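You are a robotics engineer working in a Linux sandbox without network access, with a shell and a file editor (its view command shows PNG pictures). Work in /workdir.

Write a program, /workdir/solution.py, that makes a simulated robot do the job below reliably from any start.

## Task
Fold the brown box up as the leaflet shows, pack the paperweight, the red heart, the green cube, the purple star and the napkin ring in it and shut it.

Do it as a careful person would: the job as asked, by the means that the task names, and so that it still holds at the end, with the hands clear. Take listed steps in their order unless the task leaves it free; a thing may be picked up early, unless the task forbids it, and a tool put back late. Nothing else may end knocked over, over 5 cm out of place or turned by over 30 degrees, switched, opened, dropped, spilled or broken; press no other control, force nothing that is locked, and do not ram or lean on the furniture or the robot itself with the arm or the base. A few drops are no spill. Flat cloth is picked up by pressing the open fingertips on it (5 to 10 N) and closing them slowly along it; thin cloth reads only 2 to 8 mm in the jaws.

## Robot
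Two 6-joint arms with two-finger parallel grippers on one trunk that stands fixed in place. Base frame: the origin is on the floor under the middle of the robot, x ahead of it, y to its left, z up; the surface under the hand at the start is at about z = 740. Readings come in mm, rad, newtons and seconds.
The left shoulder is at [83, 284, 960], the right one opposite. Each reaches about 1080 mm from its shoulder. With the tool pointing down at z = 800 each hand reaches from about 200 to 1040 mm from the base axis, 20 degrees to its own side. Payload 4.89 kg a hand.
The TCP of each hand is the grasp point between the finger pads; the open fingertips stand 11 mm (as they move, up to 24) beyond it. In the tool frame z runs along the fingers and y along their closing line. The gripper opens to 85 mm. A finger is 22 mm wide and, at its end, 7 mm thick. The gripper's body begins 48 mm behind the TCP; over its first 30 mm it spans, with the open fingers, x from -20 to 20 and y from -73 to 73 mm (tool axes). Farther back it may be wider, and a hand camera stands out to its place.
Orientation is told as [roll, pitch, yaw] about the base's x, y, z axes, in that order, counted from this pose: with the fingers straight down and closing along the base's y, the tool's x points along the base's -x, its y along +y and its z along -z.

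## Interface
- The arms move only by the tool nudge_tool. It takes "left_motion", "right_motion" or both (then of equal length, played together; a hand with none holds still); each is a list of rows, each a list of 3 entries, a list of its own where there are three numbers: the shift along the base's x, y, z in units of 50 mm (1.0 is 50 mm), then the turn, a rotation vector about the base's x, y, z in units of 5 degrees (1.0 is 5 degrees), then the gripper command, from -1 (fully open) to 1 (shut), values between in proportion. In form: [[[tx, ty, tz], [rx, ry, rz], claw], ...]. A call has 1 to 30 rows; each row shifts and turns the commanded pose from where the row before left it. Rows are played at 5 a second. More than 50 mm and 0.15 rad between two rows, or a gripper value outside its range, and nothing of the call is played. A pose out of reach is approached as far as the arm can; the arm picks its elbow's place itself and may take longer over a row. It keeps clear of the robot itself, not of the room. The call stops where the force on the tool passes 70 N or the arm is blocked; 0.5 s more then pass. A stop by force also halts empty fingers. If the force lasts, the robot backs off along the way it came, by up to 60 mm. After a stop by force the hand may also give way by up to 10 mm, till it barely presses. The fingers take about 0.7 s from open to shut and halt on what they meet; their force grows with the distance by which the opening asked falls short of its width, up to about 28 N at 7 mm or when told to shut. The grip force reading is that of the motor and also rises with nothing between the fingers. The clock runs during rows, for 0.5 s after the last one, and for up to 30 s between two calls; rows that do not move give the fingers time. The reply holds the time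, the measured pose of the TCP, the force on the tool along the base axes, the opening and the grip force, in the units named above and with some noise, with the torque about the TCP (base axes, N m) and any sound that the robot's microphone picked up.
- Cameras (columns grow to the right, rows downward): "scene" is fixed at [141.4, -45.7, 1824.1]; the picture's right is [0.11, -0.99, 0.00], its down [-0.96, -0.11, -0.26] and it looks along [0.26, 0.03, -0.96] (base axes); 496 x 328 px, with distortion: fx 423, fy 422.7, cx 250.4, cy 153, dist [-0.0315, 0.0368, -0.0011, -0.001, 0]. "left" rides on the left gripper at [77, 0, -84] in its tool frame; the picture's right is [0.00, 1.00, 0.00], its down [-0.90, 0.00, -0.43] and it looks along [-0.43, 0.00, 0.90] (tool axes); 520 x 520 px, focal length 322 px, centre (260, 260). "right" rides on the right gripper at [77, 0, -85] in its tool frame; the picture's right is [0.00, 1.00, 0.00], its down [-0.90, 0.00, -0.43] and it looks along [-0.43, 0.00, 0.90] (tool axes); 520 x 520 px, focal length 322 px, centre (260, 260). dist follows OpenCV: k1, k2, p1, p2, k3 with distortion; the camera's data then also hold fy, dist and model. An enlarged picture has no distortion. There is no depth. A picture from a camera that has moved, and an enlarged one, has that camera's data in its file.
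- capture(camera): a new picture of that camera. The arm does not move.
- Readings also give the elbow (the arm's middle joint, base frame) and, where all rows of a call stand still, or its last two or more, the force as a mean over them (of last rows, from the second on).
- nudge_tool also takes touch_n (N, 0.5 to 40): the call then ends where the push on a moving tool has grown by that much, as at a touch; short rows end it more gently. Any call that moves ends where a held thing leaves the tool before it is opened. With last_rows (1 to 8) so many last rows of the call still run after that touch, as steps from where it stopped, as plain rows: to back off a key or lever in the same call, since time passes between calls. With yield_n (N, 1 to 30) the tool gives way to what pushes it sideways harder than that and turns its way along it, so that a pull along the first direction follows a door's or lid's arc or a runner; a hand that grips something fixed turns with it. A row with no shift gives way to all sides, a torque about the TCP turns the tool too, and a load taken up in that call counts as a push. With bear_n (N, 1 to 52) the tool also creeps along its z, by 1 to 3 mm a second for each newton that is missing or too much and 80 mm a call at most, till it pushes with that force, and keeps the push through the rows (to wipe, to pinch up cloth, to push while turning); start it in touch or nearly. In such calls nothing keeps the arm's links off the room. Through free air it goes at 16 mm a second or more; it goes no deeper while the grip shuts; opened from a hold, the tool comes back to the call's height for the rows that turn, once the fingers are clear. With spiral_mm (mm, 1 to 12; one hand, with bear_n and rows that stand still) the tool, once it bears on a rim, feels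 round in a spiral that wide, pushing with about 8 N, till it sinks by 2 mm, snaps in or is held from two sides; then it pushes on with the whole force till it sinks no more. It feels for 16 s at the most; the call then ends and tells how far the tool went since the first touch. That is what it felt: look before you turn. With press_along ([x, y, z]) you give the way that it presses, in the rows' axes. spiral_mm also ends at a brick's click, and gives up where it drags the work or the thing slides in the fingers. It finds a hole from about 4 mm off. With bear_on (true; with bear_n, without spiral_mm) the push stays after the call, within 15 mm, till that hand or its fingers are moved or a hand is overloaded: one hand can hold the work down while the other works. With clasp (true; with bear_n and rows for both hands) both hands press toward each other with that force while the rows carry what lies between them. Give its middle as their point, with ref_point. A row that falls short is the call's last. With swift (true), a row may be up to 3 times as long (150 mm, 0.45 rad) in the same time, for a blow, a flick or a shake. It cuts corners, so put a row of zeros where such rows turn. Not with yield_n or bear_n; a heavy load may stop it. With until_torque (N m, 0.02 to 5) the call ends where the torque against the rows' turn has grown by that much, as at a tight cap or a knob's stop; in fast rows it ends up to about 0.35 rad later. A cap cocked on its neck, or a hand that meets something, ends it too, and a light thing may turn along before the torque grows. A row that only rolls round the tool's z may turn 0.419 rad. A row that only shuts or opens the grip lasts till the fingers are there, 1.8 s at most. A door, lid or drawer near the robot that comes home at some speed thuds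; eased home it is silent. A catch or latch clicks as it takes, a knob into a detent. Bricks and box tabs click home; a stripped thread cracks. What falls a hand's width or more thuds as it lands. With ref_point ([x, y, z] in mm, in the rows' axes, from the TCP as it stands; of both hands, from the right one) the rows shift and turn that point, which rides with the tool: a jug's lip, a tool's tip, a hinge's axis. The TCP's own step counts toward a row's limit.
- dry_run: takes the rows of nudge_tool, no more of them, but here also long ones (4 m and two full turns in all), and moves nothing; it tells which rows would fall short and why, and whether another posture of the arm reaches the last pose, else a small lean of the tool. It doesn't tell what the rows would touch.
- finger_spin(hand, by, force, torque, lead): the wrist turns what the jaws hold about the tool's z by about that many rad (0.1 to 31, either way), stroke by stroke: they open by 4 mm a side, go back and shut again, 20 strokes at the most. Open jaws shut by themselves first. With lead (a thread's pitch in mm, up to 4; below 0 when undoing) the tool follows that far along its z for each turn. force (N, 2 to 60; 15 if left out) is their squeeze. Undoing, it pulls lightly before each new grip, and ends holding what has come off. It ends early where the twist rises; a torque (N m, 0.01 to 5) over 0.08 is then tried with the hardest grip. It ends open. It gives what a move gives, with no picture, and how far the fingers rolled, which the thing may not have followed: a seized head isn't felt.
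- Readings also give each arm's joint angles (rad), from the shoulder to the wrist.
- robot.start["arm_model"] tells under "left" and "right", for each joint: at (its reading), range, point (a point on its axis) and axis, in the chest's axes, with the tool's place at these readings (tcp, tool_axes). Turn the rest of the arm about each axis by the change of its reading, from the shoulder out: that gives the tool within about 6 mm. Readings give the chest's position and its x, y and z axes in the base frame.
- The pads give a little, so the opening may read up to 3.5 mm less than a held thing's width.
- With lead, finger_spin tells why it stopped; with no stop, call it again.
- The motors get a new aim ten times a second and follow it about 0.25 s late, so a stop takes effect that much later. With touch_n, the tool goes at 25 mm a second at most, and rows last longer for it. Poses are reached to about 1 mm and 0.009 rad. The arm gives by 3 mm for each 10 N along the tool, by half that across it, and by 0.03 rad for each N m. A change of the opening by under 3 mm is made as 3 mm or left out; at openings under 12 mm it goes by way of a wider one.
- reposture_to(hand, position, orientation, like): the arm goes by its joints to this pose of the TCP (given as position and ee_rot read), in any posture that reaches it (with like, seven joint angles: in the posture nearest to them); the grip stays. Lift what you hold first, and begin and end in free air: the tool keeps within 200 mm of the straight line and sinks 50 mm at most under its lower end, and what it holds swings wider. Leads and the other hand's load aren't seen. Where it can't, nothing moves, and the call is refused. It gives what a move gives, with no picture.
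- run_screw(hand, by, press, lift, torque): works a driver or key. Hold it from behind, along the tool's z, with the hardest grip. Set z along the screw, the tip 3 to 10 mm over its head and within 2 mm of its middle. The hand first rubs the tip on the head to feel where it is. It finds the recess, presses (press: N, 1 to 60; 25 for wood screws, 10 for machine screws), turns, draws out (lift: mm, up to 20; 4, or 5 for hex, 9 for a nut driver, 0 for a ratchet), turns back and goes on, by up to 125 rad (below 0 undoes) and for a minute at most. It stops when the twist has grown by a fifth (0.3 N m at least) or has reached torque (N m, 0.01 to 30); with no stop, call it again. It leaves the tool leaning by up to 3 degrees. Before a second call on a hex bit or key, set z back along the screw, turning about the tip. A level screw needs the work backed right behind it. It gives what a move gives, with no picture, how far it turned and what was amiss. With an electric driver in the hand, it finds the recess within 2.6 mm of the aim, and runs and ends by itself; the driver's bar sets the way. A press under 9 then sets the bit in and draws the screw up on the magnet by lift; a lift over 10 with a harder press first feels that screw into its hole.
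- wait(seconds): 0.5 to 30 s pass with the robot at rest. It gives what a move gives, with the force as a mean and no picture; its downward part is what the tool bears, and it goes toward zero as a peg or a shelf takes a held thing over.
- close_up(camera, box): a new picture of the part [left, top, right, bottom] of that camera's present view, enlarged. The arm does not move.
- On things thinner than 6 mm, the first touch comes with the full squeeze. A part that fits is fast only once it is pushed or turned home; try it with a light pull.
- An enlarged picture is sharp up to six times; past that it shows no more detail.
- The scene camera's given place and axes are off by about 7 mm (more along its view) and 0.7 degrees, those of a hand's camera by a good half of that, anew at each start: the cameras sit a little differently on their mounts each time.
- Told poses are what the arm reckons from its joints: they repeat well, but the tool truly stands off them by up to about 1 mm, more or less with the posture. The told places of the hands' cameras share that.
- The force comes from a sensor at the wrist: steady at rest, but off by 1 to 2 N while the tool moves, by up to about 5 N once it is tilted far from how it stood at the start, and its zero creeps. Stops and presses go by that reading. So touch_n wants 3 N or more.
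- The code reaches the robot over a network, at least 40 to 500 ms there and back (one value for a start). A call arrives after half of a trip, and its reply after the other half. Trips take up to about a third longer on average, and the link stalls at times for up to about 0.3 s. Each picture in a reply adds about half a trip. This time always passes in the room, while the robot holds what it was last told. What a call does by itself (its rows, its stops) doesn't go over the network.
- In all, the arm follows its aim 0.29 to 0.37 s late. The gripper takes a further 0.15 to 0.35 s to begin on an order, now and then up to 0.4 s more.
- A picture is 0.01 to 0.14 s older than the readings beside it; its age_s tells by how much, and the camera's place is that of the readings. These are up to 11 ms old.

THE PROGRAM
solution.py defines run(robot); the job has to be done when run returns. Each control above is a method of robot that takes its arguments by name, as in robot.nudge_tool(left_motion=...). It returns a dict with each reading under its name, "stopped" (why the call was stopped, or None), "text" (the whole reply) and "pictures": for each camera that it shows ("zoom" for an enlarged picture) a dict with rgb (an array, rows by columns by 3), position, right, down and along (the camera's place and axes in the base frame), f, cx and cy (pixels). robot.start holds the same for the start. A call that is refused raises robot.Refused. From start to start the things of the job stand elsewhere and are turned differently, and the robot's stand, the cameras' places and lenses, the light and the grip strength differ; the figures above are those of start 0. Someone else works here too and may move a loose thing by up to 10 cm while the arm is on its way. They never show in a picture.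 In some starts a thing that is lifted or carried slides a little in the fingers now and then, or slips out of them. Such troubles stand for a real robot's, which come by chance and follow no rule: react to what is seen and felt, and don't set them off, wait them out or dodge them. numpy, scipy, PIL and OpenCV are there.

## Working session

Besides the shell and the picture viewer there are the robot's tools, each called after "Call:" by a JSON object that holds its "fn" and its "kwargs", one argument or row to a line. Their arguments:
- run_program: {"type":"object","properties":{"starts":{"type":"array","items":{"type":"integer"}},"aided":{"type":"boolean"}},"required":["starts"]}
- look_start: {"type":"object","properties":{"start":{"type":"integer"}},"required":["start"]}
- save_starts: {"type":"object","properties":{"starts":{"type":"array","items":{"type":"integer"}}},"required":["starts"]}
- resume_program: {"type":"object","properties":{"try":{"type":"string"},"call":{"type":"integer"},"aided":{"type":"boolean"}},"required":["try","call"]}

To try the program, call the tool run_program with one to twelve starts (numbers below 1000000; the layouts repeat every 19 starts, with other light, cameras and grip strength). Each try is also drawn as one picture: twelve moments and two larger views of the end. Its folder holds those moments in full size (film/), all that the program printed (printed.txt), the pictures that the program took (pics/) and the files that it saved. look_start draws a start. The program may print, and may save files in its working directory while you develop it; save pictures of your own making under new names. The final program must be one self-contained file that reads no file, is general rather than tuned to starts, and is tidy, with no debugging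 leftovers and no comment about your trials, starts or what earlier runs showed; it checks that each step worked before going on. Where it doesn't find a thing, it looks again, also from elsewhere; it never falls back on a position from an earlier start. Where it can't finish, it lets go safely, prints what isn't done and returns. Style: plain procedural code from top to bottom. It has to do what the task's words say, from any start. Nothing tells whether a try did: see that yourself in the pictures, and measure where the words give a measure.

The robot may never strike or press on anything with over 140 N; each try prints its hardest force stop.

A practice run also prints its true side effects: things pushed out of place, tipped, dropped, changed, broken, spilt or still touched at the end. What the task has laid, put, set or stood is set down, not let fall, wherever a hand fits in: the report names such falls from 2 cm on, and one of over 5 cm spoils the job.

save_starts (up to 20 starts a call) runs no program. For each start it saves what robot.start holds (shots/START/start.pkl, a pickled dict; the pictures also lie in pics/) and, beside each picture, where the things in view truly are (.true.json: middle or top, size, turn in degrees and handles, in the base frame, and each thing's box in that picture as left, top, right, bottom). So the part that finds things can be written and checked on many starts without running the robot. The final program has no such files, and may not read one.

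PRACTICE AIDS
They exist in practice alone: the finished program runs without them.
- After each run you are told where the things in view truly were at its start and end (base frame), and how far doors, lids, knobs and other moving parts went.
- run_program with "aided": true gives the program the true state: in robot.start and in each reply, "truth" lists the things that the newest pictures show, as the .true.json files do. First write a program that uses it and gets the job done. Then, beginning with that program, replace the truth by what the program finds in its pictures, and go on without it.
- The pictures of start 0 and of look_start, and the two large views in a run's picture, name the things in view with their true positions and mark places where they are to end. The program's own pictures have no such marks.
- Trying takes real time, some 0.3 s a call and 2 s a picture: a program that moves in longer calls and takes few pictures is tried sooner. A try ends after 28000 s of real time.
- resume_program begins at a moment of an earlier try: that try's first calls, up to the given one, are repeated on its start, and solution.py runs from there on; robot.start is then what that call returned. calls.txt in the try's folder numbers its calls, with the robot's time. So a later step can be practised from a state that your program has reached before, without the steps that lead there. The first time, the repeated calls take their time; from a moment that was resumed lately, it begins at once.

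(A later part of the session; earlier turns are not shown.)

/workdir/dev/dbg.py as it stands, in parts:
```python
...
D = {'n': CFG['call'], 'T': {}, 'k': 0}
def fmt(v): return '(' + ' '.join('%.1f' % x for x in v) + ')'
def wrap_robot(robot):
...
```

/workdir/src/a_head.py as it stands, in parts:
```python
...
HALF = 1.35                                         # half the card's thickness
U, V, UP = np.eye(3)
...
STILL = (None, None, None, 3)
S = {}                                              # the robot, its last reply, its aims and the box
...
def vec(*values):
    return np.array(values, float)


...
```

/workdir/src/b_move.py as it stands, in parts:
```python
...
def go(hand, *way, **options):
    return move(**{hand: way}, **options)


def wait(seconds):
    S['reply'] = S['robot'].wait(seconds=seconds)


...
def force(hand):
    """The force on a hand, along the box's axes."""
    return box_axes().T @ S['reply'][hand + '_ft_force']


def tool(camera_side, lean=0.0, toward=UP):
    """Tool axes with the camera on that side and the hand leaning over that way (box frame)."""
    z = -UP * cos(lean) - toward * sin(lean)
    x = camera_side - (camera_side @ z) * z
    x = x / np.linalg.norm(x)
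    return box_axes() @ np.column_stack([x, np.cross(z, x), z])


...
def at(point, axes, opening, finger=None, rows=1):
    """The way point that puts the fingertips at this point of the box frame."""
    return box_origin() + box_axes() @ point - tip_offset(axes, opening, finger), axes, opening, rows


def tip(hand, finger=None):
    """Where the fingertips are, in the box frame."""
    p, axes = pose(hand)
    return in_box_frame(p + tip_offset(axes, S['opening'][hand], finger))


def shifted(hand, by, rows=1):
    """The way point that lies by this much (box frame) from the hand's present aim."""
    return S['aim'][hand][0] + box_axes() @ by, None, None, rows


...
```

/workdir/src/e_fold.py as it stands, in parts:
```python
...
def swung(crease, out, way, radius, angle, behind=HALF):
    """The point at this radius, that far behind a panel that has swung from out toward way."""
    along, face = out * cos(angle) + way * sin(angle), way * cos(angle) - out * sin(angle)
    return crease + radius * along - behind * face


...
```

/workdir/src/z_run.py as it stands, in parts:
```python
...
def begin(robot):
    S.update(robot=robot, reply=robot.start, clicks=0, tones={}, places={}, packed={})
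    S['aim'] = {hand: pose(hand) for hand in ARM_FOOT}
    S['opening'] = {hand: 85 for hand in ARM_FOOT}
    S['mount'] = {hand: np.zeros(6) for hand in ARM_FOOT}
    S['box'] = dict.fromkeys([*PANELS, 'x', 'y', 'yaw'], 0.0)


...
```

```bash
cd /workdir && cat src/c_see.py; cat dev/build.py dev/dbg.py
```

```text
# ---------------------------------------------------------------- seeing the box

def camera(pic):
    """Place and axes (right, down, along) of a picture's camera, with its mount's error taken off."""
    axes = np.column_stack([pic['right'], pic['down'], pic['along']])
    error = S['mount'][pic['hand']]
    return pic['position'] + axes @ error[:3], axes @ turn(error[3:], 1)


def project(pic, points):
    place, axes = camera(pic)
    p = (points - place) @ axes
    return pic['f'] * p[..., :2] / np.maximum(p[..., 2:], 1) + (pic['cx'], pic['cy'])


def sample(image, pixels):
    pixels = pixels.astype(np.float32)
    return cv2.remap(image, pixels[..., 0], pixels[..., 1], cv2.INTER_LINEAR, borderValue=np.nan)


def warmth_of(pic):
    """The logarithm of red over blue at each pixel, nan where it is too dark to tell."""
    rgb = cv2.GaussianBlur(pic['rgb'].astype(np.float32), (0, 0), 0.7) + 4
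    light = rgb.mean(axis=2)
    return np.where(light > 0.3 * np.percentile(light, 70), np.log(rgb[..., 0] / rgb[..., 2]), np.nan)


def tones_of(pic):
    """The warmth of the table, the warmth of the card and the table's colour, in a picture full of both."""
    warmth = warmth_of(pic)
    counts = np.histogram(warmth, bins=80, range=(-0.6, 1.4))[0].astype(np.float32)
    counts = cv2.GaussianBlur(counts[None], (0, 0), 1.5)[0]
    middles = np.linspace(-0.6, 1.4, 81)[:-1] + 0.0125
    _, table, card = max((counts[i] * counts[j], middles[i], middles[j])
                         for i in range(80) for j in range(i + 14, min(i + 34, 80)))
    return vec(table, card, *np.median(pic['rgb'][np.abs(warmth - table) < 0.05], axis=0))


def card_image(pic):
    """1 where the picture has the card's colour, 0 where it has the table's, nan where it tells nothing."""
    table, card = (S['tones'][pic['hand']] if S['tones'] else tones_of(pic))[:2]
    return np.clip((warmth_of(pic) - table) / (card - table), 0, 1).astype(np.float32)


def panel_frames(box):
    """For each panel, the turn and shift that take the flat blank's points to the base frame."""
    frames = {None: (turn(UP, box['yaw']), vec(box['x'], box['y'], TABLE + HALF))}
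    for name, (parent, point, out, _) in PANELS.items():
        R, t = frames[parent]
        fold, point = turn(np.cross(out, UP), box[name]), vec(*point, 0)
        frames[name] = (R @ fold, t + R @ (point - fold @ point))
    return frames


def slab(name):
    return np.array([(u, v, z) for u, v in PANELS[name][3] for z in (-HALF, HALF)], float)


def placed(frames, name, points):
    return points @ frames[name][0].T + frames[name][1]


def outline(pic, box):
    """Points along the box's expected outline: their panels, places on the blank and outward normals."""
    frames = panel_frames(box)
    mask = np.zeros(pic['rgb'].shape[:2], np.float32)
    names, points, pixels, normals = [], [], [], []
    for name in PANELS:
        corners = slab(name)
        px = project(pic, placed(frames, name, corners))
        hull = cv2.convexHull(px.astype(np.float32), returnPoints=False).ravel()
        cv2.fillConvexPoly(mask, np.int32(px[hull] * 16), 1, shift=4)
        for a, b in zip(hull, np.roll(hull, -1)):
            along = px[b] - px[a]
            count = int(min(np.linalg.norm(along), 600) / 5)
            if count < 2:
                continue
            new = corners[a] + np.linspace(0, 1, count + 1)[1:-1, None] * (corners[b] - corners[a])
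            names += [name] * len(new)
            points += list(new)
            pixels += list(project(pic, placed(frames, name, new)))
            normals += [vec(along[1], -along[0]) / np.linalg.norm(along)] * len(new)
    names, points, pixels, normals = (np.array(a) for a in (names, points, pixels, normals))
    beyond = sample(mask, pixels[:, None] + vec(2.5, 5, 8)[:, None] * normals[:, None])
    free = (beyond < 0.5).all(axis=1)
    return names[free], points[free], pixels[free], normals[free]


def card_covered(pic, box):
    """By how many pixels card outweighs table within the box's expected silhouette."""
    frames = panel_frames(box)
    mask = np.zeros(pic['card'].shape, np.uint8)
    for name in PANELS:
        cv2.fillConvexPoly(mask, cv2.convexHull(np.int32(project(pic, placed(frames, name, slab(name))).round())), 1)
    return np.nansum(pic['card'][mask > 0] - 0.5)


def find_edges(pic, pixels, normals, reach):
    """How far along each normal the nearest step from card to table lies; nan where there is none."""
    steps = np.arange(-reach - 3, reach + 3.1, 0.5)
    k = sample(pic['card'], pixels[:, None] + steps[:, None] * normals[:, None])
    a, b = k[:, 6:-7], k[:, 7:-6]
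    edge = (a >= 0.5) & (b < 0.5) & (k[:, :-13] > 0.65) & (k[:, 13:] < 0.35)
    where = np.where(edge, steps[6:-7] + 0.5 * (a - 0.5) / np.maximum(a - b, 1e-3), np.inf)
    nearest = where[np.arange(len(k)), np.abs(where).argmin(axis=1)]
    return np.where(np.isfinite(nearest), nearest, np.nan)


def fit_box(pics, box, loose=(), calibrate=False, reaches=(16, 10, 5, 3)):
    """Fits the box's place and the loose creases' angles to its outline in the pictures.

    With calibrate the cameras' mounts are fitted too. The result also tells how many points of the
    outline match ('points') and what share they are of those in sight ('share').
    """
    keys = ['x', 'y', 'yaw', *loose]
    hands = sorted({pic['hand'] for pic in pics}) if calibrate else []
    prior = np.concatenate([[box[k] for k in keys]] + [np.zeros(6) for _ in hands])
    spread = np.concatenate([[100, 100, 50] + [30] * len(loose)] + [[1.5] * 3 + [0.15] * 3 for _ in hands])
    leeway = np.concatenate([2 * spread[:len(keys)], 30 * spread[len(keys):]])
    values = np.concatenate([prior[:len(keys)]] + [S['mount'][hand] for hand in hands])
    box = dict(box)

    def adopt(values):
        box.update(zip(keys, values))
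        S['mount'].update(zip(hands, values[len(keys):].reshape(-1, 6)))

    def misfit(values, matches):
        adopt(values)
        frames = panel_frames(box)
        errors = [(values - prior) / spread]
        for pic, names, points, targets, normals in matches:
            world = np.zeros_like(points)
            for name in set(names):
                world[names == name] = placed(frames, name, points[names == name])
            errors.append(((project(pic, world) - targets) * normals).sum(axis=1))
        return np.concatenate(errors)

    for reach in reaches:
        matches = []
        for pic in pics:
            names, points, pixels, normals = outline(pic, box)
            if len(names):
                shift = find_edges(pic, pixels, normals, reach)
                ok = np.isfinite(shift)
                matches.append((pic, names[ok], points[ok], (pixels + shift[:, None] * normals)[ok], normals[ok]))
        values = least_squares(misfit, values, args=(matches,), loss='cauchy', f_scale=reach / 4, max_nfev=12,
                               x_scale='jac', bounds=(prior - leeway, prior + leeway)).x
        adopt(values)
    seen = matched = 0
    for pic in pics:
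        _, _, pixels, normals = outline(pic, box)
        if len(pixels):
            near = sample(pic['card'], pixels[:, None] + vec(-4, 0, 4)[:, None] * normals[:, None])
            seen += np.isfinite(near).all(axis=1).sum()
            matched += (np.abs(find_edges(pic, pixels, normals, 3)) < 2).sum()
    return dict(box, points=matched, share=matched / max(seen, 1))


def search_box(pics, box, reach, yaws):
    """The place within reach of box's, and the one of these yaws, at which its shape best covers card."""
    cell, half = 4.0, 110
    span = np.arange(-half - reach // cell, half + reach // cell + 1) * cell
    grid = np.stack([*np.meshgrid(box['x'] + span, box['y'] + span), np.full((len(span),) * 2, TABLE)], axis=-1)
    maps = [np.nan_to_num(sample(pic['card'], project(pic, grid)) - 0.5) for pic in pics]
    best = (-np.inf, None)
    for yaw in yaws:
        frames = panel_frames(dict(box, yaw=yaw))
        score = 0
        for pic, seen in zip(pics, maps):
            eye = camera(pic)[0]
            shape = np.zeros((2 * half + 1,) * 2, np.float32)
            for name in PANELS:
                p = placed(frames, name, slab(name)) - eye
                shadow = eye[:2] + p[:, :2] * (TABLE - eye[2]) / np.minimum(p[:, 2:], -20)
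                cells = ((shadow - (box['x'], box['y'])) / cell + half).astype(np.float32)
                cv2.fillConvexPoly(shape, np.int32(cv2.convexHull(cells).round()), 1)
            rim = cv2.dilate(shape, np.ones((11, 11))) - shape
            core = cv2.erode(shape, np.ones((11, 11)))
            score = score + cv2.matchTemplate(seen, shape - 0.7 * core - rim, cv2.TM_CCORR)
        _, top, _, (i, j) = cv2.minMaxLoc(score)
        if top > best[0]:
            best = (top, dict(box, x=box['x'] + span[half + i], y=box['y'] + span[half + j], yaw=yaw))
    return best[1]
"""build.py steps(comma list or a:b) [try:state] [x=extra.py] [only=a,b] [looks=0] [stops=0]"""
import sys,glob,pickle,re
src=''.join(open(f).read() for f in sorted(glob.glob('/workdir/src/*.py')))
cfg=dict(call=0,state=None,only=[],looks=1,stops=1); extra=''
steps=re.findall(r"^    \((\w+), '.*'\),$",src[src.index('STEPS = ['):],re.M)
if sys.argv[1]=='final':
    open('/workdir/solution.py','w').write(src); compile(src,'s','exec'); sys.exit()
a=sys.argv[1]
if ':' in a:
    i,j=a.split(':'); cfg['steps']=steps[steps.index(i) if i else 0:steps.index(j)+1 if j else None]
else: cfg['steps']=a.split(',')
for a in sys.argv[2:]:
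    if a.startswith('x='): extra=open('/workdir/dev/'+a[2:]).read()
    elif a.startswith('only='): cfg['only']=a[5:].split(',')
    elif '=' in a: k,v=a.split('='); cfg[k]=int(v)
    else:
        t,s=a.split(':'); d=glob.glob(f'/workdir/runs/{t}*')[0]; n,st=pickle.load(open(f'{d}/state_{s}.pkl','rb'))
        cfg['call']=n; cfg['state']=pickle.dumps(st); print('resume',d.split('/')[-1],'call',n)
open('/workdir/solution.py','w').write(src+'\nCFG = '+repr(cfg)+'\n'+open('/workdir/dev/dbg.py').read()+'\n'+extra)
compile(open('/workdir/solution.py').read(),'s','exec')


# ================= practice only
import pickle, traceback, sys, types
D = {'n': CFG['call'], 'T': {}, 'k': 0}
def fmt(v): return '(' + ' '.join('%.1f' % x for x in v) + ')'
def wrap_robot(robot):
    ns = types.SimpleNamespace(start=robot.start, Refused=robot.Refused)
    def mk(name):
        def f(**kw):
            r = getattr(robot, name)(**kw); D['n'] += 1
            if 'truth' in r:
                D['last'] = r['truth']
                for t in r['truth']: D['T'][t['name']] = t
            for l in r.get('text', '').splitlines():
                if 'heard' in l and 'click, click' not in l: print('   #%d' % D['n'], l[:80])
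            if r.get('stopped') and 'as much as' not in r['stopped'] and CFG['stops']: print('   #%d' % D['n'], r['stopped'][:62])
            return r
        return f
    for name in ('nudge_tool', 'capture', 'wait', 'close_up', 'dry_run', 'reposture_to'): setattr(ns, name, mk(name))
    return ns
ABB = {'left side': 'FS', 'right side': 'NS', 'left wing': 'FWg', 'right wing': 'NWg'}
def tru():
    if 'last' not in D: return ''
    a = {t['name'][10:]: t['now'] for t in D['last'] if 'moves' in t}
    b = D['T'].get('brown box')
    s = 'true %d %d %d t%s ' % (b['centre'][0], b['centre'][1], b['yaw'] % 360 - 180, b['tilt']) if b else ''
    return s + ' '.join('%s=%.0f' % (''.join(x[0] for x in k.split()).upper(), v) for k, v in sorted(a.items()) if abs(v) > 1.5 and (not CFG['only'] or any(o in k for o in CFG['only'])))
def ang(tag=''):
    S['robot'].capture(camera='right'); print('  ', tag, tru())
def save_look(im, tag=''):
    im = im.copy(); cv2.putText(im, tag, (4, 16), 0, 0.55, (0, 255, 255), 2); D['k'] += 1; cv2.imwrite('look_%03d.png' % D['k'], im)
def draw(pic, box):
    im = pic['rgb'][..., ::-1].copy(); _, _, px, n = outline(pic, box)
    if len(px):
        for p, s in zip(px, find_edges(pic, px, n, 3)): cv2.circle(im, (int(p[0] * 16), int(p[1] * 16)), 14, (0, 255, 0) if abs(s) < 1.5 else (0, 0, 255), -1, cv2.LINE_AA, 4)
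    return im
def scene(tag='', size=420, c=(0, -60, 30)):
    if 'sc' not in D: D['sc'] = S['robot'].capture(camera='scene')['pictures']['scene']
    sc = D['sc']; d = box_origin() + box_axes() @ c - sc['position']; z = d @ sc['along']
    q = vec(sc['cx'] + sc['f'] * (d @ sc['right']) / z, sc['cy'] + sc['f'] * (d @ sc['down']) / z); k = size / 2 * sc['f'] / z
    b = [max(0, q[0] - 1.5 * k), max(0, q[1] - k), min(496, q[0] + 1.5 * k), min(328, q[1] + k)]
    save_look(S['robot'].close_up(camera='scene', box=[int(x) for x in b])['pictures']['zoom']['rgb'][..., ::-1], tag)
def cam(hand, tag=''): save_look(S['robot'].capture(camera=hand)['pictures'][hand]['rgb'][..., ::-1], tag)
_picture = picture
def picture(hand):
    D['pic'] = _picture(hand); return D['pic']
_look = look_at_box
def look_at_box(hand, *a, **kw):
    try: return _look(hand, *a, **kw)
    finally:
        b = S['box']; save_look(draw(D['pic'], b), '#%d' % D['n'])
        if CFG['looks'] or b['share'] < 0.68: print('  look %d %s %.1f %.1f %.1f' % (D['k'], hand[0], b['x'], b['y'], b['yaw']), *['%s=%.0f' % (k, b[k]) for k in kw.get('loose', ())], 'q %.2f/%d' % (b['share'], b['points']), '|', tru())
_hook = hook_up
def hook_up(hand, crease, out, *a, **kw):
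    n = D['n']; r = _hook(hand, crease, out, *a, **kw)
    if not r or D['n'] - n > 16: print('  hook', r, '#%d..%d' % (n, D['n']), fmt(tip(hand, out)), fmt(force(hand)))
    return r
_sight = sight
def sight(pic, name):
    r = _sight(pic, name)
    if pic['position'][2] < 1250:
        t = D['T'].get(name)
        if CFG['looks'] > 1 or not r or r['share'] < 0.65: print('  sight', name[-5:], 'none' if r is None else '%s %.2f' % (fmt(r['middle'][:2] - (t['centre'][:2] if t else 0)), r['share']))
        im = pic['rgb'][..., ::-1].copy(); c = project(pic, r['middle'] if r else S['places'][name]); c = np.clip(c, 80, 440).astype(int)
        im = cv2.resize(im[c[1] - 80:c[1] + 80, c[0] - 80:c[0] + 80], None, fx=2, fy=2)
        if r:
            m = np.zeros((320, 320), np.uint8); q = np.clip(np.int32((project(pic, r['points'] + UP * (6 + THINGS[name][1])) - c + 80) * 2), 0, 319); m[q[:, 1], q[:, 0]] = 1
            cv2.drawContours(im, cv2.findContours(cv2.morphologyEx(m, cv2.MORPH_CLOSE, np.ones((5, 5))), 0, 1)[0], -1, (0, 255, 255), 1)
            cv2.putText(im, '%.2f' % r['share'], (4, 20), 0, 0.7, (0, 0, 0), 2)
        D['s'] = D.get('s', 0) + 1; cv2.imwrite('sight_%03d.png' % D['s'], im)
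    return r
_grip = choose_grip
def choose_grip(name, seen, play):
    r = _grip(name, seen, play); D['grip'] = r
    if depth_in_box(r[0]) > -60: print('  grip', name, fmt(r[0][:2]), 'side', fmt(r[1][:2]), 'w %.0f room %.0f #%d' % (r[2], room(r[0], np.cross(UP, r[1]), r[2] + play, obstacles_to(name)), D['n']))
    return r
_set = set_in_box
def set_in_box(name):
    w = S['reply']['left_width']; n = D['n']
    try: return _set(name)
    finally:
        if abs(D['grip'][2] - w) > 3 or CFG['looks'] or not 4 < tip('left')[2] < 11: print('  %s planned %.1f got %.1f calls %d..%d tip %s' % (name, D['grip'][2], w, n, D['n'], fmt(tip('left'))))
SHOW = {'fold_sides': ['x', 'y', 'yaw'], 'fold_ears': ['x', 'y', 'yaw', 'far side', 'near side'], 'roll_inner_wall': ['front'], 'fold_wings_and_flap': ['floor'], 'set_tray_down': ['far wing', 'near wing', 'flap'], 'pack_things': ['back']}
def run(robot):
    if 'left_position' not in robot.start: robot.start.update(robot.wait(seconds=0.5)); D['n'] += 1
    begin(wrap_robot(robot))
    if CFG['state']: S.update(pickle.loads(CFG['state']))
    try:
        for name in CFG['steps']:
            pickle.dump((D['n'], {k: v for k, v in S.items() if k not in ('robot', 'reply')}), open('state_%s.pkl' % name, 'wb'))
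            print('==', name[:16], '#%d' % D['n'], *['%s=%.0f' % (k, S['box'][k]) for k in SHOW.get(name, ())], tru() if name == 'fold_back_wall' else '')
            globals()[name]()
        pickle.dump((D['n'], {k: v for k, v in S.items() if k not in ('robot', 'reply')}), open('state_end.pkl', 'wb'))
        print('== end #%d t=%.0f' % (D['n'], S['reply']['time']))
    except Exception:
        print(' < '.join(l.strip()[20:] for l in traceback.format_exc().splitlines()[::-1] if 'File' in l), traceback.format_exc().splitlines()[-1]); print('#%d' % D['n'], {h: (fmt(tip(h)), fmt(force(h))) for h in ARM_FOOT}); scene('failed')
_lid = fit_lid
def fit_lid(pics, box):
    b = _lid(pics, box)
    for p in pics: save_look(draw(p, b), '#%d' % D['n'])
    print('  lid fit %.0f/%.0f/%.0f:%d,%.2f' % (b['back'], b['lid'], b['flap'], b['points'], b['share']), tru())
    return b
_hold = hold_down
def hold_down(hand, point, *a, **kw):
    n = D['n']; _hold(hand, point, *a, **kw)
    if D['n'] - n > 12 or CFG['looks'] or np.linalg.norm(tip(hand) - point) > 9: print('  hold', hand, '#%d..%d' % (n, D['n']), fmt(tip(hand) - point))
```

```bash
cd /workdir && sed -n 45,100p runs/070_start1910*/calls.txt | cut -c1-150; cat runs/070_start1910*/printed.txt | head; python3 dev/build.py :fold_sides looks=1 stops=1 only=side
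```

```text
45 114.5 s nudge_tool
46 116.9 s nudge_tool
47 121.9 s nudge_tool
48 124.8 s nudge_tool
49 125.1 s capture
50 129.5 s nudge_tool
51 133.9 s nudge_tool
52 137.0 s nudge_tool
53 141.7 s nudge_tool
54 145.0 s nudge_tool
55 146.8 s nudge_tool
56 151.0 s nudge_tool
57 151.3 s capture
58 154.8 s nudge_tool
59 159.2 s nudge_tool
60 164.1 s nudge_tool
61 166.1 s nudge_tool
62 168.7 s nudge_tool
63 174.0 s nudge_tool
64 174.3 s capture
65 179.1 s nudge_tool
66 181.3 s nudge_tool
67 182.7 s nudge_tool
68 185.0 s nudge_tool
69 186.8 s nudge_tool
70 189.3 s nudge_tool
71 191.0 s nudge_tool
72 194.0 s nudge_tool
73 195.3 s nudge_tool
74 196.7 s nudge_tool
75 198.8 s nudge_tool
76 200.6 s nudge_tool
77 202.4 s nudge_tool
78 204.3 s nudge_tool
79 207.3 s nudge_tool
80 209.9 s nudge_tool
81 215.7 s wait
82 217.7 s nudge_tool
83 219.3 s nudge_tool
84 223.7 s nudge_tool
85 224.1 s capture
86 228.8 s nudge_tool
87 231.7 s nudge_tool
88 237.6 s wait
89 239.6 s nudge_tool
90 241.3 s nudge_tool
91 245.7 s nudge_tool
92 246.0 s capture
93 250.7 s nudge_tool
94 253.3 s nudge_tool
95 259.2 s wait
96 261.2 s nudge_tool
97 262.8 s nudge_tool
98 267.0 s nudge_tool
99 267.3 s capture
100 272.2 s nudge_tool
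Stopped, because the far side did not stay folded.
Not done: folding the sides up, folding the ears in, folding the front wall up, rolling the inner wall in, locking its tabs, folding the back wall up, folding the wings and the flap in, setting the box on its floor, packing the things, shutting the lid.
```

Call:
{"fn": "run_program", "kwargs": {
  "starts": [1910],
  "aided": true
}}

```text
start 1910: the program ran to its end; ended at 224 s after 85 calls; force stops 0; side effects: box is still touched; picture: runs/071_start1910/film.png
truly, at the start (base frame, mm): brown box middle [499.0, -239.0, 741.0], turned 155.0 degrees; paperweight middle [390.0, 87.0, 757.0], turned -8.0 degrees; brown box inside top [499.0, -241.0, 743.0], turned 155.0 degrees; red heart middle [321.0, 140.0, 757.0], turned 3.0 degrees; green cube middle [403.0, 174.0, 762.0], turned 14.0 degrees; purple star middle [333.0, 230.0, 757.0], turned 25.0 degrees; napkin ring middle [415.0, 261.0, 759.0], turned 36.0 degrees; box leaflet middle [797.0, -197.0, 873.0], turned -77.0 degrees; brown box left side middle [602.0, -286.0, 741.0], turned to 0.0 degrees (shut 90.0, open 0.0); brown box left front ear middle [651.0, -179.0, 741.0], turned to -0.0 degrees (shut 90.0, open 0.0); brown box left back ear middle [553.0, -393.0, 741.0], turned to 0.0 degrees (shut 90.0, open 0.0); teal t-shirt middle [707.0, 469.0, 786.0], its own corners (two of the hem, then the upper outer ends) [[712.0, 496.0, 786.0], [614.0, 458.0, 741.0], [690.0, 495.0, 741.0], [780.0, 349.0, 741.0]], the middle of its top edge [695.0, 440.0, 747.0], 12% lying open; brown box front wall middle [549.0, -131.0, 741.0], turned to -0.0 degrees (shut 90.0, open 0.0); brown box wall top middle [561.0, -104.0,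 741.0], turned to -0.0 degrees (shut 90.0, open 0.0); brown box back wall middle [450.0, -347.0, 741.0], turned to -0.0 degrees (shut 90.0, open 0.0); brown box inner wall middle [573.0, -77.0, 741.0], turned to -0.0 degrees (shut 90.0, open 0.0)
truly, at the end (base frame, mm): brown box middle [448.0, -261.0, 741.0], turned -180.0 degrees; paperweight middle [390.0, 87.0, 757.0], turned -8.0 degrees; brown box inside top [448.0, -263.0, 743.0], turned -180.0 degrees; red heart middle [321.0, 140.0, 757.0], turned 3.0 degrees; green cube middle [403.0, 174.0, 762.0], turned 14.0 degrees; brown box front wall middle [448.0, -143.0, 742.0], turned to 0.1 degrees (shut 90.0, open 0.0); brown box wall top middle [448.0, -113.0, 742.0], turned to -0.0 degrees (shut 90.0, open 0.0); brown box right front ear middle [357.0, -143.0, 768.0], turned to -0.4 degrees (shut 90.0, open 0.0); brown box left front ear middle [542.0, -144.0, 767.0], turned to -11.7 degrees (shut 90.0, open 0.0); brown box left side middle [537.0, -261.0, 768.0], turned to 85.2 degrees (shut 90.0, open 0.0); brown box right side middle [358.0, -261.0, 768.0], turned to 81.9 degrees (shut 90.0, open 0.0); brown box inner wall middle [448.0, -83.0, 742.0], turned to -0.0 degrees (shut 90.0, open 0.0); brown box back wall middle [448.0, -379.0, 742.0], turned to 0.1 degrees (shut 90.0, open 0.0); brown box right back ear middle [358.0, -379.0, 768.0], turned to -0.4 degrees (shut 90.0, open 0.0); brown box left back ear middle [543.0, -378.0, 767.0], turned to -11.6 degrees (shut 90.0, open 0.0); brown box lid middle [448.0, -492.0, 742.0], turned to -0.1 degrees (shut 90.0, open 0.0)
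truly, parts that move: brown box left side turns from 90 (shut) to 0 (open) degrees: 0 at the start, 0 to 146.3 on the way, 85.2 at the end; brown box left front ear turns from 90 (shut) to 0 (open) degrees: -0 at the start, -27.7 to 0.2 on the way, -11.7 at the end; brown box left back ear turns from 90 (shut) to 0 (open) degrees: 0 at the start, -27.7 to 0.1 on the way, -11.6 at the end; brown box front wall turns from 90 (shut) to 0 (open) degrees: -0 at the start, -0 to 0.2 on the way, 0.1 at the end; brown box wall top turns from 90 (shut) to 0 (open) degrees: -0 at the start, -0 to -0 on the way, -0 at the end; brown box back wall turns from 90 (shut) to 0 (open) degrees: -0 at the start, -0.4 to 0.1 on the way, 0.1 at the end; brown box inner wall turns from 90 (shut) to 0 (open) degrees: -0 at the start, -0 to -0 on the way, -0 at the end; brown box lid flap turns from 90 (shut) to 0 (open) degrees: 0 at the start, 0 to 0 on the way, 0 at the end
== survey #0 
== fold_sides #17 x=499 y=-240 yaw=-25 
  look 1 r 499.3 -240.2 -24.8 q 0.86/169 | true 500 -239 -25 t0 
  hold left #17..24 (0.5 -0.3 6.9)
   #33 stopped in row 10 (left hand): the held thing left the tool; t
  hook True #24..41 (-101.8 -35.1 41.2) (-6.3 -1.6 2.6)
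  look 2 r 506.8 -242.9 -22.7 near side=82 q 0.80/159 | true 508 -242 -23 t0 RS=82
   #48 stopped in row 5 (left hand): the held thing left the tool; th
  look 3 r 507.0 -242.4 -22.8 near side=82 q 0.85/187 | true 508 -242 -23 t0 RS=82
  look 4 r 448.7 -260.4 0.6 near side=81 q 0.85/186 | true 449 -260 1 t0 RS=82
  look 5 r 448.8 -261.2 0.6 q 0.85/164 | true 449 -260 1 t0 RS=82
  hold left #60..67 (0.4 0.4 6.7)
  look 6 r 447.8 -262.5 -0.1 far side=86 q 0.85/167 | true 448 -261 0 t0 LS=85 RS=82
== end #85 t=223
```

```bash
cd /workdir && ls runs/070_start1910* runs/070_start1910*/pics | head -60; cat dev/x9.py; cat dev/sig.py
```

```text
runs/070_start1910:
calls.txt
film
film.png
pics
printed.txt
solution.py

runs/070_start1910/pics:
000_left.json
000_left.png
000_right.json
000_right.png
000_scene.json
000_scene.png
002_left.json
002_left.png
003_right.json
003_right.png
008_left.json
008_left.png
010_left.json
010_left.png
013_left.json
013_left.png
017_right.json
017_right.png
019_right.json
019_right.png
022_right.json
022_right.png
032_right.json
032_right.png
059_right.json
059_right.png
065_right.json
065_right.png
076_right.json
076_right.png
086_right.json
086_right.png
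111_right.json
111_right.png
120_right.json
120_right.png
128_right.json
128_right.png
136_right.json
136_right.png
def run(robot):
    robot.start.update(robot.wait(seconds=0.5))
    begin(wrap_robot(robot))
    S['box'].update(x=450, y=-260, yaw=0); S['opening']['left'] = 0
    print(S['reply']['text'][:600])
    print('tip', tip('left'))
    cam('left', 'left cam')
    for t in D['last']:
        if t['name'] in ('red heart', 'brown box'): print(t)
    p = tip('left')
    scene('zoom', 160, p)
    ang()
    print([t for t in D['T'].values() if t['name'] in ('red heart', 'brown box')])
"""sig.py NNN..: the calls of each try in short: moves between pictures/waits."""
import sys,glob
for r in sys.argv[1:]:
  for d in sorted(glob.glob('/workdir/runs/%s_*'%r),key=lambda d:int(d.split('start')[1])):
    out=[];n=0
    for l in open(d+'/calls.txt'):
        k=l.split()[3]
        if k=='nudge_tool': n+=1
        else: out.append((str(n) if n else '')+k[0]); n=0
    print(d.split('start')[1],''.join(out)[16:]+str(n))
```

```bash
cd /workdir && cat > dev/x12.py <<'E'
def run(robot):
    r0 = robot.start
    print(r0.get('text', '')[:1500])
    begin(wrap_robot(robot)) if 'left_position' in r0 else None
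    r = robot.capture(camera='right')
    for t in r['truth']:
        if t['name'] in ('brown box', 'brown box left side'): print(t['name'], t.get('centre'), t.get('yaw'), t.get('tilt'), t.get('now'))
    r = robot.close_up(camera='scene', box=[230, 90, 420, 220])
    cv2.imwrite('z.png', r['pictures']['zoom']['rgb'][..., ::-1])
E
python3 dev/build.py survey x=x12.py; python3 dev/sig.py 070 | cut -c1-100
```

```text
1900 c14w3c4c7c6c12w3c2w4w3c4c6c2w4w3c1c13w2c24w1w6c2c4w4c6c12w3c15w3c12w3c4c8c2c1c1c10c1c1c1c10c1c1
1901 c16w3c4c7c6c13w3c2w4w3c4c6c2w4w3c1c12w2c24w1w6c2c4w4c6c12w3c13w3c12w3c4c8c2c1c1c10c1c1c1c10c1c1
1902 c14w3c4c7c6c17w3c2w4w3c4c6c2w4w3c1c13w2c23w1w6c2c4w4c6c12w3c12w3c12w3c4c8c2c1c1c10c1c1c1c10c1c1
1903 c13w3c4c7c6c16w3c2w4w3c4c6c2w4w3c1c12w2c24w1w6c2c4w4c6c12w3c13w3c12w3c4c8c2c1c1c10c1c1c1c1c1c10
1904 c11w3c4c7c6c17w3c2w4w3c4c6c2w4w3c1c14w2c23w1w6c2c4w4c6c12w3c12w3c12w3c4c8c2c1c1c10c1c1c1c10c1c1
1905 c16w3c4c7c6c12w3c2w4w3c4c6c2w4w3c1c13w2c24w1w6c2c4w4c6c11w3c12w3c12w3c4c8c2c1c1c10c1c1c1c10c1c1
1906 c15w3c4c7c6c13w3c2w4w3c4c6c2w4w3c1c12w2c26w1w6c2c4w4c6c12w3c13w3c12w3c4c8c2c1c1c1c10c1c1c1c10c1
1907 c14w3c4c7c6c12w3c2w4w3c4c6c2w4w3c1c12w2c24w1w6c2c4w4c6c11w3c12w3c12w3c4c8c2c1c1c10c1c1c1c6c1c1c
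1908 c15w3c4c7c6c12w3c2w4w3c4c6c2w4w3c1c12w2c24w1w6c2c4w4c6c13w3c1c12w3c12w3c4c8c2c1c1c10c1c1c1c1c1c
1909 c12w3c4c7c6c18w3c2w4w3c4c6c2w4w3c1c12w2c24w1w6c2c4w4c6c12w3c12w3c13w3c4c8c2c1c1c1c10c1c1c1c10c1
1910 c15w3c4c7c6c16w3c2w3c2w3c2w3c6
1911 c12w3c4c7c6c12w3c2w4w3c4c6c2w4w3c1c13w2c24w1w6c2c4w4c6c12w3c12w3c12w3c4c8c2c1c1c10c1c1c1c10c1c1
```

Call:
{"fn": "resume_program", "kwargs": {
  "try": "070_start1910",
  "call": 79,
  "aided": true
}}

```text
start 1910: the program ran to its end; ended at 209 s after 2 calls; force stops 0; side effects: box is still touched; box left side is still touched; picture: runs/072_start1910/film.png
truly, at the start (base frame, mm): brown box middle [499.0, -239.0, 741.0], turned 155.0 degrees; paperweight middle [390.0, 87.0, 757.0], turned -8.0 degrees; brown box inside top [499.0, -241.0, 743.0], turned 155.0 degrees; red heart middle [321.0, 140.0, 757.0], turned 3.0 degrees; green cube middle [403.0, 174.0, 762.0], turned 14.0 degrees; purple star middle [333.0, 230.0, 757.0], turned 25.0 degrees; napkin ring middle [415.0, 261.0, 759.0], turned 36.0 degrees; box leaflet middle [797.0, -197.0, 873.0], turned -77.0 degrees; brown box left side middle [602.0, -286.0, 741.0], turned to 0.0 degrees (shut 90.0, open 0.0); brown box left front ear middle [651.0, -179.0, 741.0], turned to -0.0 degrees (shut 90.0, open 0.0); brown box left back ear middle [553.0, -393.0, 741.0], turned to 0.0 degrees (shut 90.0, open 0.0); teal t-shirt middle [707.0, 469.0, 786.0], its own corners (two of the hem, then the upper outer ends) [[712.0, 496.0, 786.0], [614.0, 458.0, 741.0], [690.0, 495.0, 741.0], [780.0, 349.0, 741.0]], the middle of its top edge [695.0, 440.0, 747.0], 12% lying open; brown box front wall middle [549.0, -131.0, 741.0],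 turned to -0.0 degrees (shut 90.0, open 0.0); brown box wall top middle [561.0, -104.0, 741.0], turned to -0.0 degrees (shut 90.0, open 0.0); brown box back wall middle [450.0, -347.0, 741.0], turned to -0.0 degrees (shut 90.0, open 0.0); brown box inner wall middle [573.0, -77.0, 741.0], turned to -0.0 degrees (shut 90.0, open 0.0)
truly, at the end (base frame, mm): brown box middle [442.0, -257.0, 741.0], turned 179.0 degrees; paperweight middle [390.0, 87.0, 757.0], turned -8.0 degrees; brown box inside top [442.0, -259.0, 743.0], turned 179.0 degrees; red heart middle [321.0, 140.0, 757.0], turned 3.0 degrees; green cube middle [403.0, 174.0, 762.0], turned 14.0 degrees; napkin ring middle [415.0, 261.0, 759.0], turned 36.0 degrees; brown box left side middle [540.0, -260.0, 765.0], turned to 63.9 degrees (shut 90.0, open 0.0); brown box front wall middle [444.0, -139.0, 742.0], turned to 0.1 degrees (shut 90.0, open 0.0); brown box wall top middle [445.0, -109.0, 742.0], turned to -0.0 degrees (shut 90.0, open 0.0); brown box left back ear middle [537.0, -377.0, 765.0], turned to 0.3 degrees (shut 90.0, open 0.0); brown box left front ear middle [543.0, -142.0, 765.0], turned to 0.0 degrees (shut 90.0, open 0.0); brown box right side middle [352.0, -255.0, 768.0], turned to 83.5 degrees (shut 90.0, open 0.0); brown box right front ear middle [352.0, -138.0, 767.0], turned to -6.6 degrees (shut 90.0, open 0.0); brown box inner wall middle [446.0, -80.0, 742.0], turned to -0.0 degrees (shut 90.0, open 0.0); brown box back wall middle [439.0, -376.0, 741.0], turned to 0.0 degrees (shut 90.0, open 0.0); brown box right back ear middle [346.0, -373.0, 767.0], turned to -6.6 degrees (shut 90.0, open 0.0)
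truly, parts that move: brown box left side turns from 90 (shut) to 0 (open) degrees: 0 at the start, 0 to 63.9 on the way, 63.9 at the end; brown box left front ear turns from 90 (shut) to 0 (open) degrees: -0 at the start, -0 to -0 on the way, 0 at the end; brown box left back ear turns from 90 (shut) to 0 (open) degrees: 0 at the start, 0 to 0.3 on the way, 0.3 at the end; brown box front wall turns from 90 (shut) to 0 (open) degrees: -0 at the start, -0 to 0.1 on the way, 0.1 at the end; brown box wall top turns from 90 (shut) to 0 (open) degrees: -0 at the start, -0 to -0 on the way, -0 at the end; brown box back wall turns from 90 (shut) to 0 (open) degrees: -0 at the start, -0 to 0.1 on the way, 0 at the end; brown box inner wall turns from 90 (shut) to 0 (open) degrees: -0 at the start, -0 to -0 on the way, -0 at the end; brown box lid flap turns from 90 (shut) to 0 (open) degrees: 0 at the start, 0 to 0 on the way, 0 at the end
time: 207.3
left_position: [449.0, -196.9, 760.5]
left_ee_rot: [0.012, -0.445, -1.573]
left_ft_force: [-2.8, -0.7, 39.6]
left_mean force: [-2.81, -0.8, 39.78]
left_still pressing with: 40
left_torque: [0.22, -0.02, -0.02]
left_width: 37.2
left_gripper_force: 21.2
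left_joint angles: [0.716, 0.78, 0.0, 1.721, 2.812, 1.248, -0.805]
left_elbow: [281.0, 218.8, 1262.0]
right_position: [509.4, -294.7, 792.8]
right_ee_rot: [0.046, 0.0, 1.581]
right_ft_force: [6.3, 0.3, 2.9]
right_mean force: [6.55, 0.24, 2.97]
right_torque: [0.11, -0.09, -0.01]
right_width: 85.7
right_gripper_force: 2.2
right_joint angles: [-0.019, 0.328, 0.0, 2.213, 2.494, 1.571, -1.602]
right_elbow: [197.0, -416.0, 1362.0]
right joints allow a turn about the tool's z of: [4.538, -1.396]
chest position: [-0.6, 0.4, 960.0]
chest axes: [[1.0, 0.0, 0.0006], [0.0, 1.0, -0.0003], [-0.0006, 0.0003, 1.0]]
brown box [442.0, -257.0, 741.0] 179.0 0 None
brown box left side [540.0, -260.0, 765.0] None None 63.8
```

Call:
{"fn": "resume_program", "kwargs": {
  "try": "070_start1910",
  "call": 80,
  "aided": true
}}

```text
start 1910: the program ran to its end; ended at 211 s after 2 calls; force stops 0; side effects: box is still touched; box left side is still touched; picture: runs/073_start1910/film.png
truly, at the start (base frame, mm): brown box middle [499.0, -239.0, 741.0], turned 155.0 degrees; paperweight middle [390.0, 87.0, 757.0], turned -8.0 degrees; brown box inside top [499.0, -241.0, 743.0], turned 155.0 degrees; red heart middle [321.0, 140.0, 757.0], turned 3.0 degrees; green cube middle [403.0, 174.0, 762.0], turned 14.0 degrees; purple star middle [333.0, 230.0, 757.0], turned 25.0 degrees; napkin ring middle [415.0, 261.0, 759.0], turned 36.0 degrees; box leaflet middle [797.0, -197.0, 873.0], turned -77.0 degrees; brown box left side middle [602.0, -286.0, 741.0], turned to 0.0 degrees (shut 90.0, open 0.0); brown box left front ear middle [651.0, -179.0, 741.0], turned to -0.0 degrees (shut 90.0, open 0.0); brown box left back ear middle [553.0, -393.0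, 741.0], turned to 0.0 degrees (shut 90.0, open 0.0); teal t-shirt middle [707.0, 469.0, 786.0], its own corners (two of the hem, then the upper outer ends) [[712.0, 496.0, 786.0], [614.0, 458.0, 741.0], [690.0, 495.0, 741.0], [780.0, 349.0, 741.0]], the middle of its top edge [695.0, 440.0, 747.0], 12% lying open; brown box front wall middle [549.0, -131.0, 741.0], turned to -0.0 degrees (shut 90.0, open 0.0); brown box wall top middle [561.0, -104.0, 741.0], turned to -0.0 degrees (shut 90.0, open 0.0); brown box back wall middle [450.0, -347.0, 741.0], turned to -0.0 degrees (shut 90.0, open 0.0); brown box inner wall middle [573.0, -77.0, 741.0], turned to -0.0 degrees (shut 90.0, open 0.0)
truly, at the end (base frame, mm): brown box middle [442.0, -257.0, 741.0], turned 179.0 degrees; paperweight middle [390.0, 87.0, 757.0], turned -8.0 degrees; brown box inside top [442.0, -259.0, 743.0], turned 179.0 degrees; red heart middle [321.0, 140.0, 757.0], turned 3.0 degrees; green cube middle [403.0, 174.0, 762.0], turned 14.0 degrees; brown box front wall middle [444.0, -139.0, 742.0], turned to 0.1 degrees (shut 90.0, open 0.0); brown box left side middle [513.0, -259.0, 763.0], turned to 125.3 degrees (shut 90.0, open 0.0); brown box left front ear middle [516.0, -142.0, 763.0], turned to 0.0 degrees (shut 90.0, open 0.0); brown box wall top middle [445.0, -109.0, 742.0], turned to -0.0 degrees (shut 90.0, open 0.0); brown box back wall middle [439.0, -376.0, 741.0], turned to 0.1 degrees (shut 90.0, open 0.0); brown box left back ear middle [510.0, -377.0, 763.0], turned to 0.3 degrees (shut 90.0, open 0.0); brown box right side middle [352.0, -255.0, 768.0], turned to 83.5 degrees (shut 90.0, open 0.0); brown box right front ear middle [352.0, -138.0, 767.0], turned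 to -6.6 degrees (shut 90.0, open 0.0); brown box inner wall middle [446.0, -80.0, 742.0], turned to -0.0 degrees (shut 90.0, open 0.0); brown box right back ear middle [346.0, -373.0, 767.0], turned to -6.6 degrees (shut 90.0, open 0.0); brown box lid middle [436.0, -489.0, 742.0], turned to -0.1 degrees (shut 90.0, open 0.0)
truly, parts that move: brown box left side turns from 90 (shut) to 0 (open) degrees: 0 at the start, 0 to 125.3 on the way, 125.3 at the end; brown box left front ear turns from 90 (shut) to 0 (open) degrees: -0 at the start, -0 to -0 on the way, 0 at the end; brown box left back ear turns from 90 (shut) to 0 (open) degrees: 0 at the start, 0 to 0.3 on the way, 0.3 at the end; brown box front wall turns from 90 (shut) to 0 (open) degrees: -0 at the start, -0 to 0.1 on the way, 0.1 at the end; brown box wall top turns from 90 (shut) to 0 (open) degrees: -0 at the start, -0 to -0 on the way, -0 at the end; brown box back wall turns from 90 (shut) to 0 (open) degrees: -0 at the start, -0 to 0.1 on the way, 0.1 at the end; brown box inner wall turns from 90 (shut) to 0 (open) degrees: -0 at the start, -0 to -0 on the way, -0 at the end; brown box right side turns from 90 (shut) to 0 (open) degrees: 83.5 at the start, 83.5 to 83.5 on the way, 83.5 at the end
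time: 209.9
left_position: [448.9, -196.9, 760.5]
left_ee_rot: [0.014, -0.445, -1.573]
left_ft_force: [-2.7, -1.2, 39.4]
left_still pressing with: 40
left_torque: [0.24, -0.05, -0.02]
left_width: 37.2
left_gripper_force: 20.9
left_joint angles: [0.716, 0.78, 0.0, 1.721, 2.812, 1.248, -0.805]
left_elbow: [281.1, 219.1, 1262.1]
right_position: [461.4, -295.1, 785.1]
right_ee_rot: [0.005, -0.005, 1.579]
right_ft_force: [15.6, 0.7, 22.9]
right_torque: [0.25, -1.15, -0.1]
right_width: 85.7
right_gripper_force: 2.6
right_joint angles: [-0.026, 0.264, 0.0, 2.374, 2.63, 1.566, -1.606]
right_elbow: [171.1, -416.1, 1369.8]
right joints allow a turn about the tool's z of: [4.538, -1.396]
chest position: [-0.4, 0.3, 960.1]
chest axes: [[1.0, 0.0, 0.0007], [0.0, 1.0, -0.0005], [-0.0007, 0.0005, 1.0]]
brown box [442.0, -257.0, 741.0] 179.0 0 None
brown box left side [513.0, -259.0, 763.0] None None 125.3
```

```bash
cd /workdir; cat > dev/x13.py <<'E'
def st(tag):
    r = S['robot'].capture(camera='right')
    a = {t['name'][10:]: t['now'] for t in r['truth'] if 'moves' in t}
    b = D['T']['brown box']
    print(tag, 'tip', fmt(tip('right', U)), 'F', fmt(force('right')), 'FL', fmt(force('left')), 'box', b['centre'], b['yaw'], b['tilt'], [a.get(k) for k in ('left side', 'left front ear', 'left back ear')])
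def run(robot):
    begin(wrap_robot(robot))
    S['box'].update(x=448.8, y=-261.2, yaw=0.6); S['opening']['left'] = 30
    out = U; crease = vec(86.5, -35, HALF); length = 53; axes = tool(-V, 3, out)
    st('start')
    way = [at(swung(crease, out, UP, length - 9, angle), axes, 85, out) for angle in np.linspace(85, 155, 8)]
    go('right', *way); st('swept')
    wait(5); st('waited')
    for i in range(4):
        go('right', shifted('right', vec(-1, 0, -3)), STILL); st('more')
E
python3 dev/build.py survey x=x13.py
```

```text
(no output)
```

Call:
{"fn": "resume_program", "kwargs": {
  "try": "070_start1910",
  "call": 79,
  "aided": true
}}

```text
start 1910: the program ran to its end; ended at 226 s after 13 calls; force stops 0; side effects: box is still touched; box left side is still touched; picture: runs/074_start1910/film.png
truly, at the start (base frame, mm): brown box middle [499.0, -239.0, 741.0], turned 155.0 degrees; paperweight middle [390.0, 87.0, 757.0], turned -8.0 degrees; brown box inside top [499.0, -241.0, 743.0], turned 155.0 degrees; red heart middle [321.0, 140.0, 757.0], turned 3.0 degrees; green cube middle [403.0, 174.0, 762.0], turned 14.0 degrees; purple star middle [333.0, 230.0, 757.0], turned 25.0 degrees; napkin ring middle [415.0, 261.0, 759.0], turned 36.0 degrees; box leaflet middle [797.0, -197.0, 873.0], turned -77.0 degrees; brown box left side middle [602.0, -286.0, 741.0], turned to 0.0 degrees (shut 90.0, open 0.0); brown box left front ear middle [651.0, -179.0, 741.0], turned to -0.0 degrees (shut 90.0, open 0.0); brown box left back ear middle [553.0, -393.0, 741.0], turned to 0.0 degrees (shut 90.0, open 0.0); teal t-shirt middle [707.0, 469.0, 786.0], its own corners (two of the hem, then the upper outer ends) [[712.0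, 496.0, 786.0], [614.0, 458.0, 741.0], [690.0, 495.0, 741.0], [780.0, 349.0, 741.0]], the middle of its top edge [695.0, 440.0, 747.0], 12% lying open; brown box front wall middle [549.0, -131.0, 741.0], turned to -0.0 degrees (shut 90.0, open 0.0); brown box wall top middle [561.0, -104.0, 741.0], turned to -0.0 degrees (shut 90.0, open 0.0); brown box back wall middle [450.0, -347.0, 741.0], turned to -0.0 degrees (shut 90.0, open 0.0); brown box inner wall middle [573.0, -77.0, 741.0], turned to -0.0 degrees (shut 90.0, open 0.0)
truly, at the end (base frame, mm): brown box middle [440.0, -257.0, 741.0], turned 178.0 degrees; paperweight middle [390.0, 87.0, 757.0], turned -8.0 degrees; brown box inside top [440.0, -259.0, 743.0], turned 178.0 degrees; red heart middle [321.0, 140.0, 757.0], turned 3.0 degrees; green cube middle [403.0, 174.0, 762.0], turned 14.0 degrees; brown box front wall middle [444.0, -139.0, 742.0], turned to 0.1 degrees (shut 90.0, open 0.0); brown box left side middle [511.0, -260.0, 763.0], turned to 125.5 degrees (shut 90.0, open 0.0); brown box left front ear middle [515.0, -142.0, 763.0], turned to 0.0 degrees (shut 90.0, open 0.0); brown box wall top middle [445.0, -109.0, 742.0], turned to -0.0 degrees (shut 90.0, open 0.0); brown box back wall middle [437.0, -376.0, 741.0], turned to 0.2 degrees (shut 90.0, open 0.0); brown box left back ear middle [508.0, -377.0, 763.0], turned to 0.3 degrees (shut 90.0, open 0.0); brown box right side middle [351.0, -255.0, 768.0], turned to 83.5 degrees (shut 90.0, open 0.0); brown box right front ear middle [351.0, -137.0, 767.0], turned to -6.6 degrees (shut 90.0, open 0.0); brown box inner wall middle [446.0, -80.0, 742.0], turned to -0.0 degrees (shut 90.0, open 0.0); brown box lid middle [433.0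, -488.0, 742.0], turned to -0.2 degrees (shut 90.0, open 0.0); brown box left lid wing middle [536.0, -495.0, 742.0], turned to 0.1 degrees (shut 90.0, open 0.0)
truly, parts that move: brown box left side turns from 90 (shut) to 0 (open) degrees: 0 at the start, 0 to 125.5 on the way, 125.5 at the end; brown box left front ear turns from 90 (shut) to 0 (open) degrees: -0 at the start, -0 to -0 on the way, 0 at the end; brown box left back ear turns from 90 (shut) to 0 (open) degrees: 0 at the start, 0 to 0.3 on the way, 0.3 at the end; brown box front wall turns from 90 (shut) to 0 (open) degrees: -0 at the start, -0 to 0.1 on the way, 0.1 at the end; brown box wall top turns from 90 (shut) to 0 (open) degrees: -0 at the start, -0 to -0 on the way, -0 at the end; brown box back wall turns from 90 (shut) to 0 (open) degrees: -0 at the start, -0 to 0.2 on the way, 0.2 at the end; brown box inner wall turns from 90 (shut) to 0 (open) degrees: -0 at the start, -0 to -0 on the way, -0 at the end; brown box right side turns from 90 (shut) to 0 (open) degrees: 83.5 at the start, 83.5 to 83.5 on the way, 83.5 at the end
start tip (102.2 -34.1 39.8) F (6.3 0.2 2.9) FL (-2.8 -0.7 39.6) box [442.0, -257.0, 741.0] 179.0 0 [63.8, 0.0, 0.3]
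swept tip (54.8 -34.8 33.7) F (17.9 2.3 25.7) FL (-2.6 -1.1 39.5) box [442.0, -257.0, 741.0] 179.0 0 [125.3, 0.0, 0.3]
waited tip (53.8 -35.0 33.6) F (16.0 1.1 25.2) FL (-3.7 -1.5 39.8) box [441.0, -257.0, 741.0] 178.0 0 [125.3, 0.0, 0.3]
more tip (53.6 -35.1 33.5) F (14.1 -0.8 31.5) FL (-3.6 -1.6 39.8) box [441.0, -257.0, 741.0] 178.0 0 [125.4, 0.0, 0.3]
more tip (53.3 -35.0 33.1) F (15.4 -1.8 36.7) FL (-3.9 -1.5 39.5) box [441.0, -257.0, 741.0] 178.0 0 [125.4, 0.0, 0.3]
more tip (53.5 -35.1 32.7) F (16.8 -0.1 41.6) FL (-4.2 -1.7 39.4) box [440.0, -257.0, 741.0] 178.0 0 [125.4, 0.0, 0.3]
more tip (54.0 -35.5 31.8) F (18.8 -0.8 45.3) FL (-4.0 -1.8 39.6) box [440.0, -257.0, 741.0] 178.0 0 [125.5, 0.0, 0.3]
```

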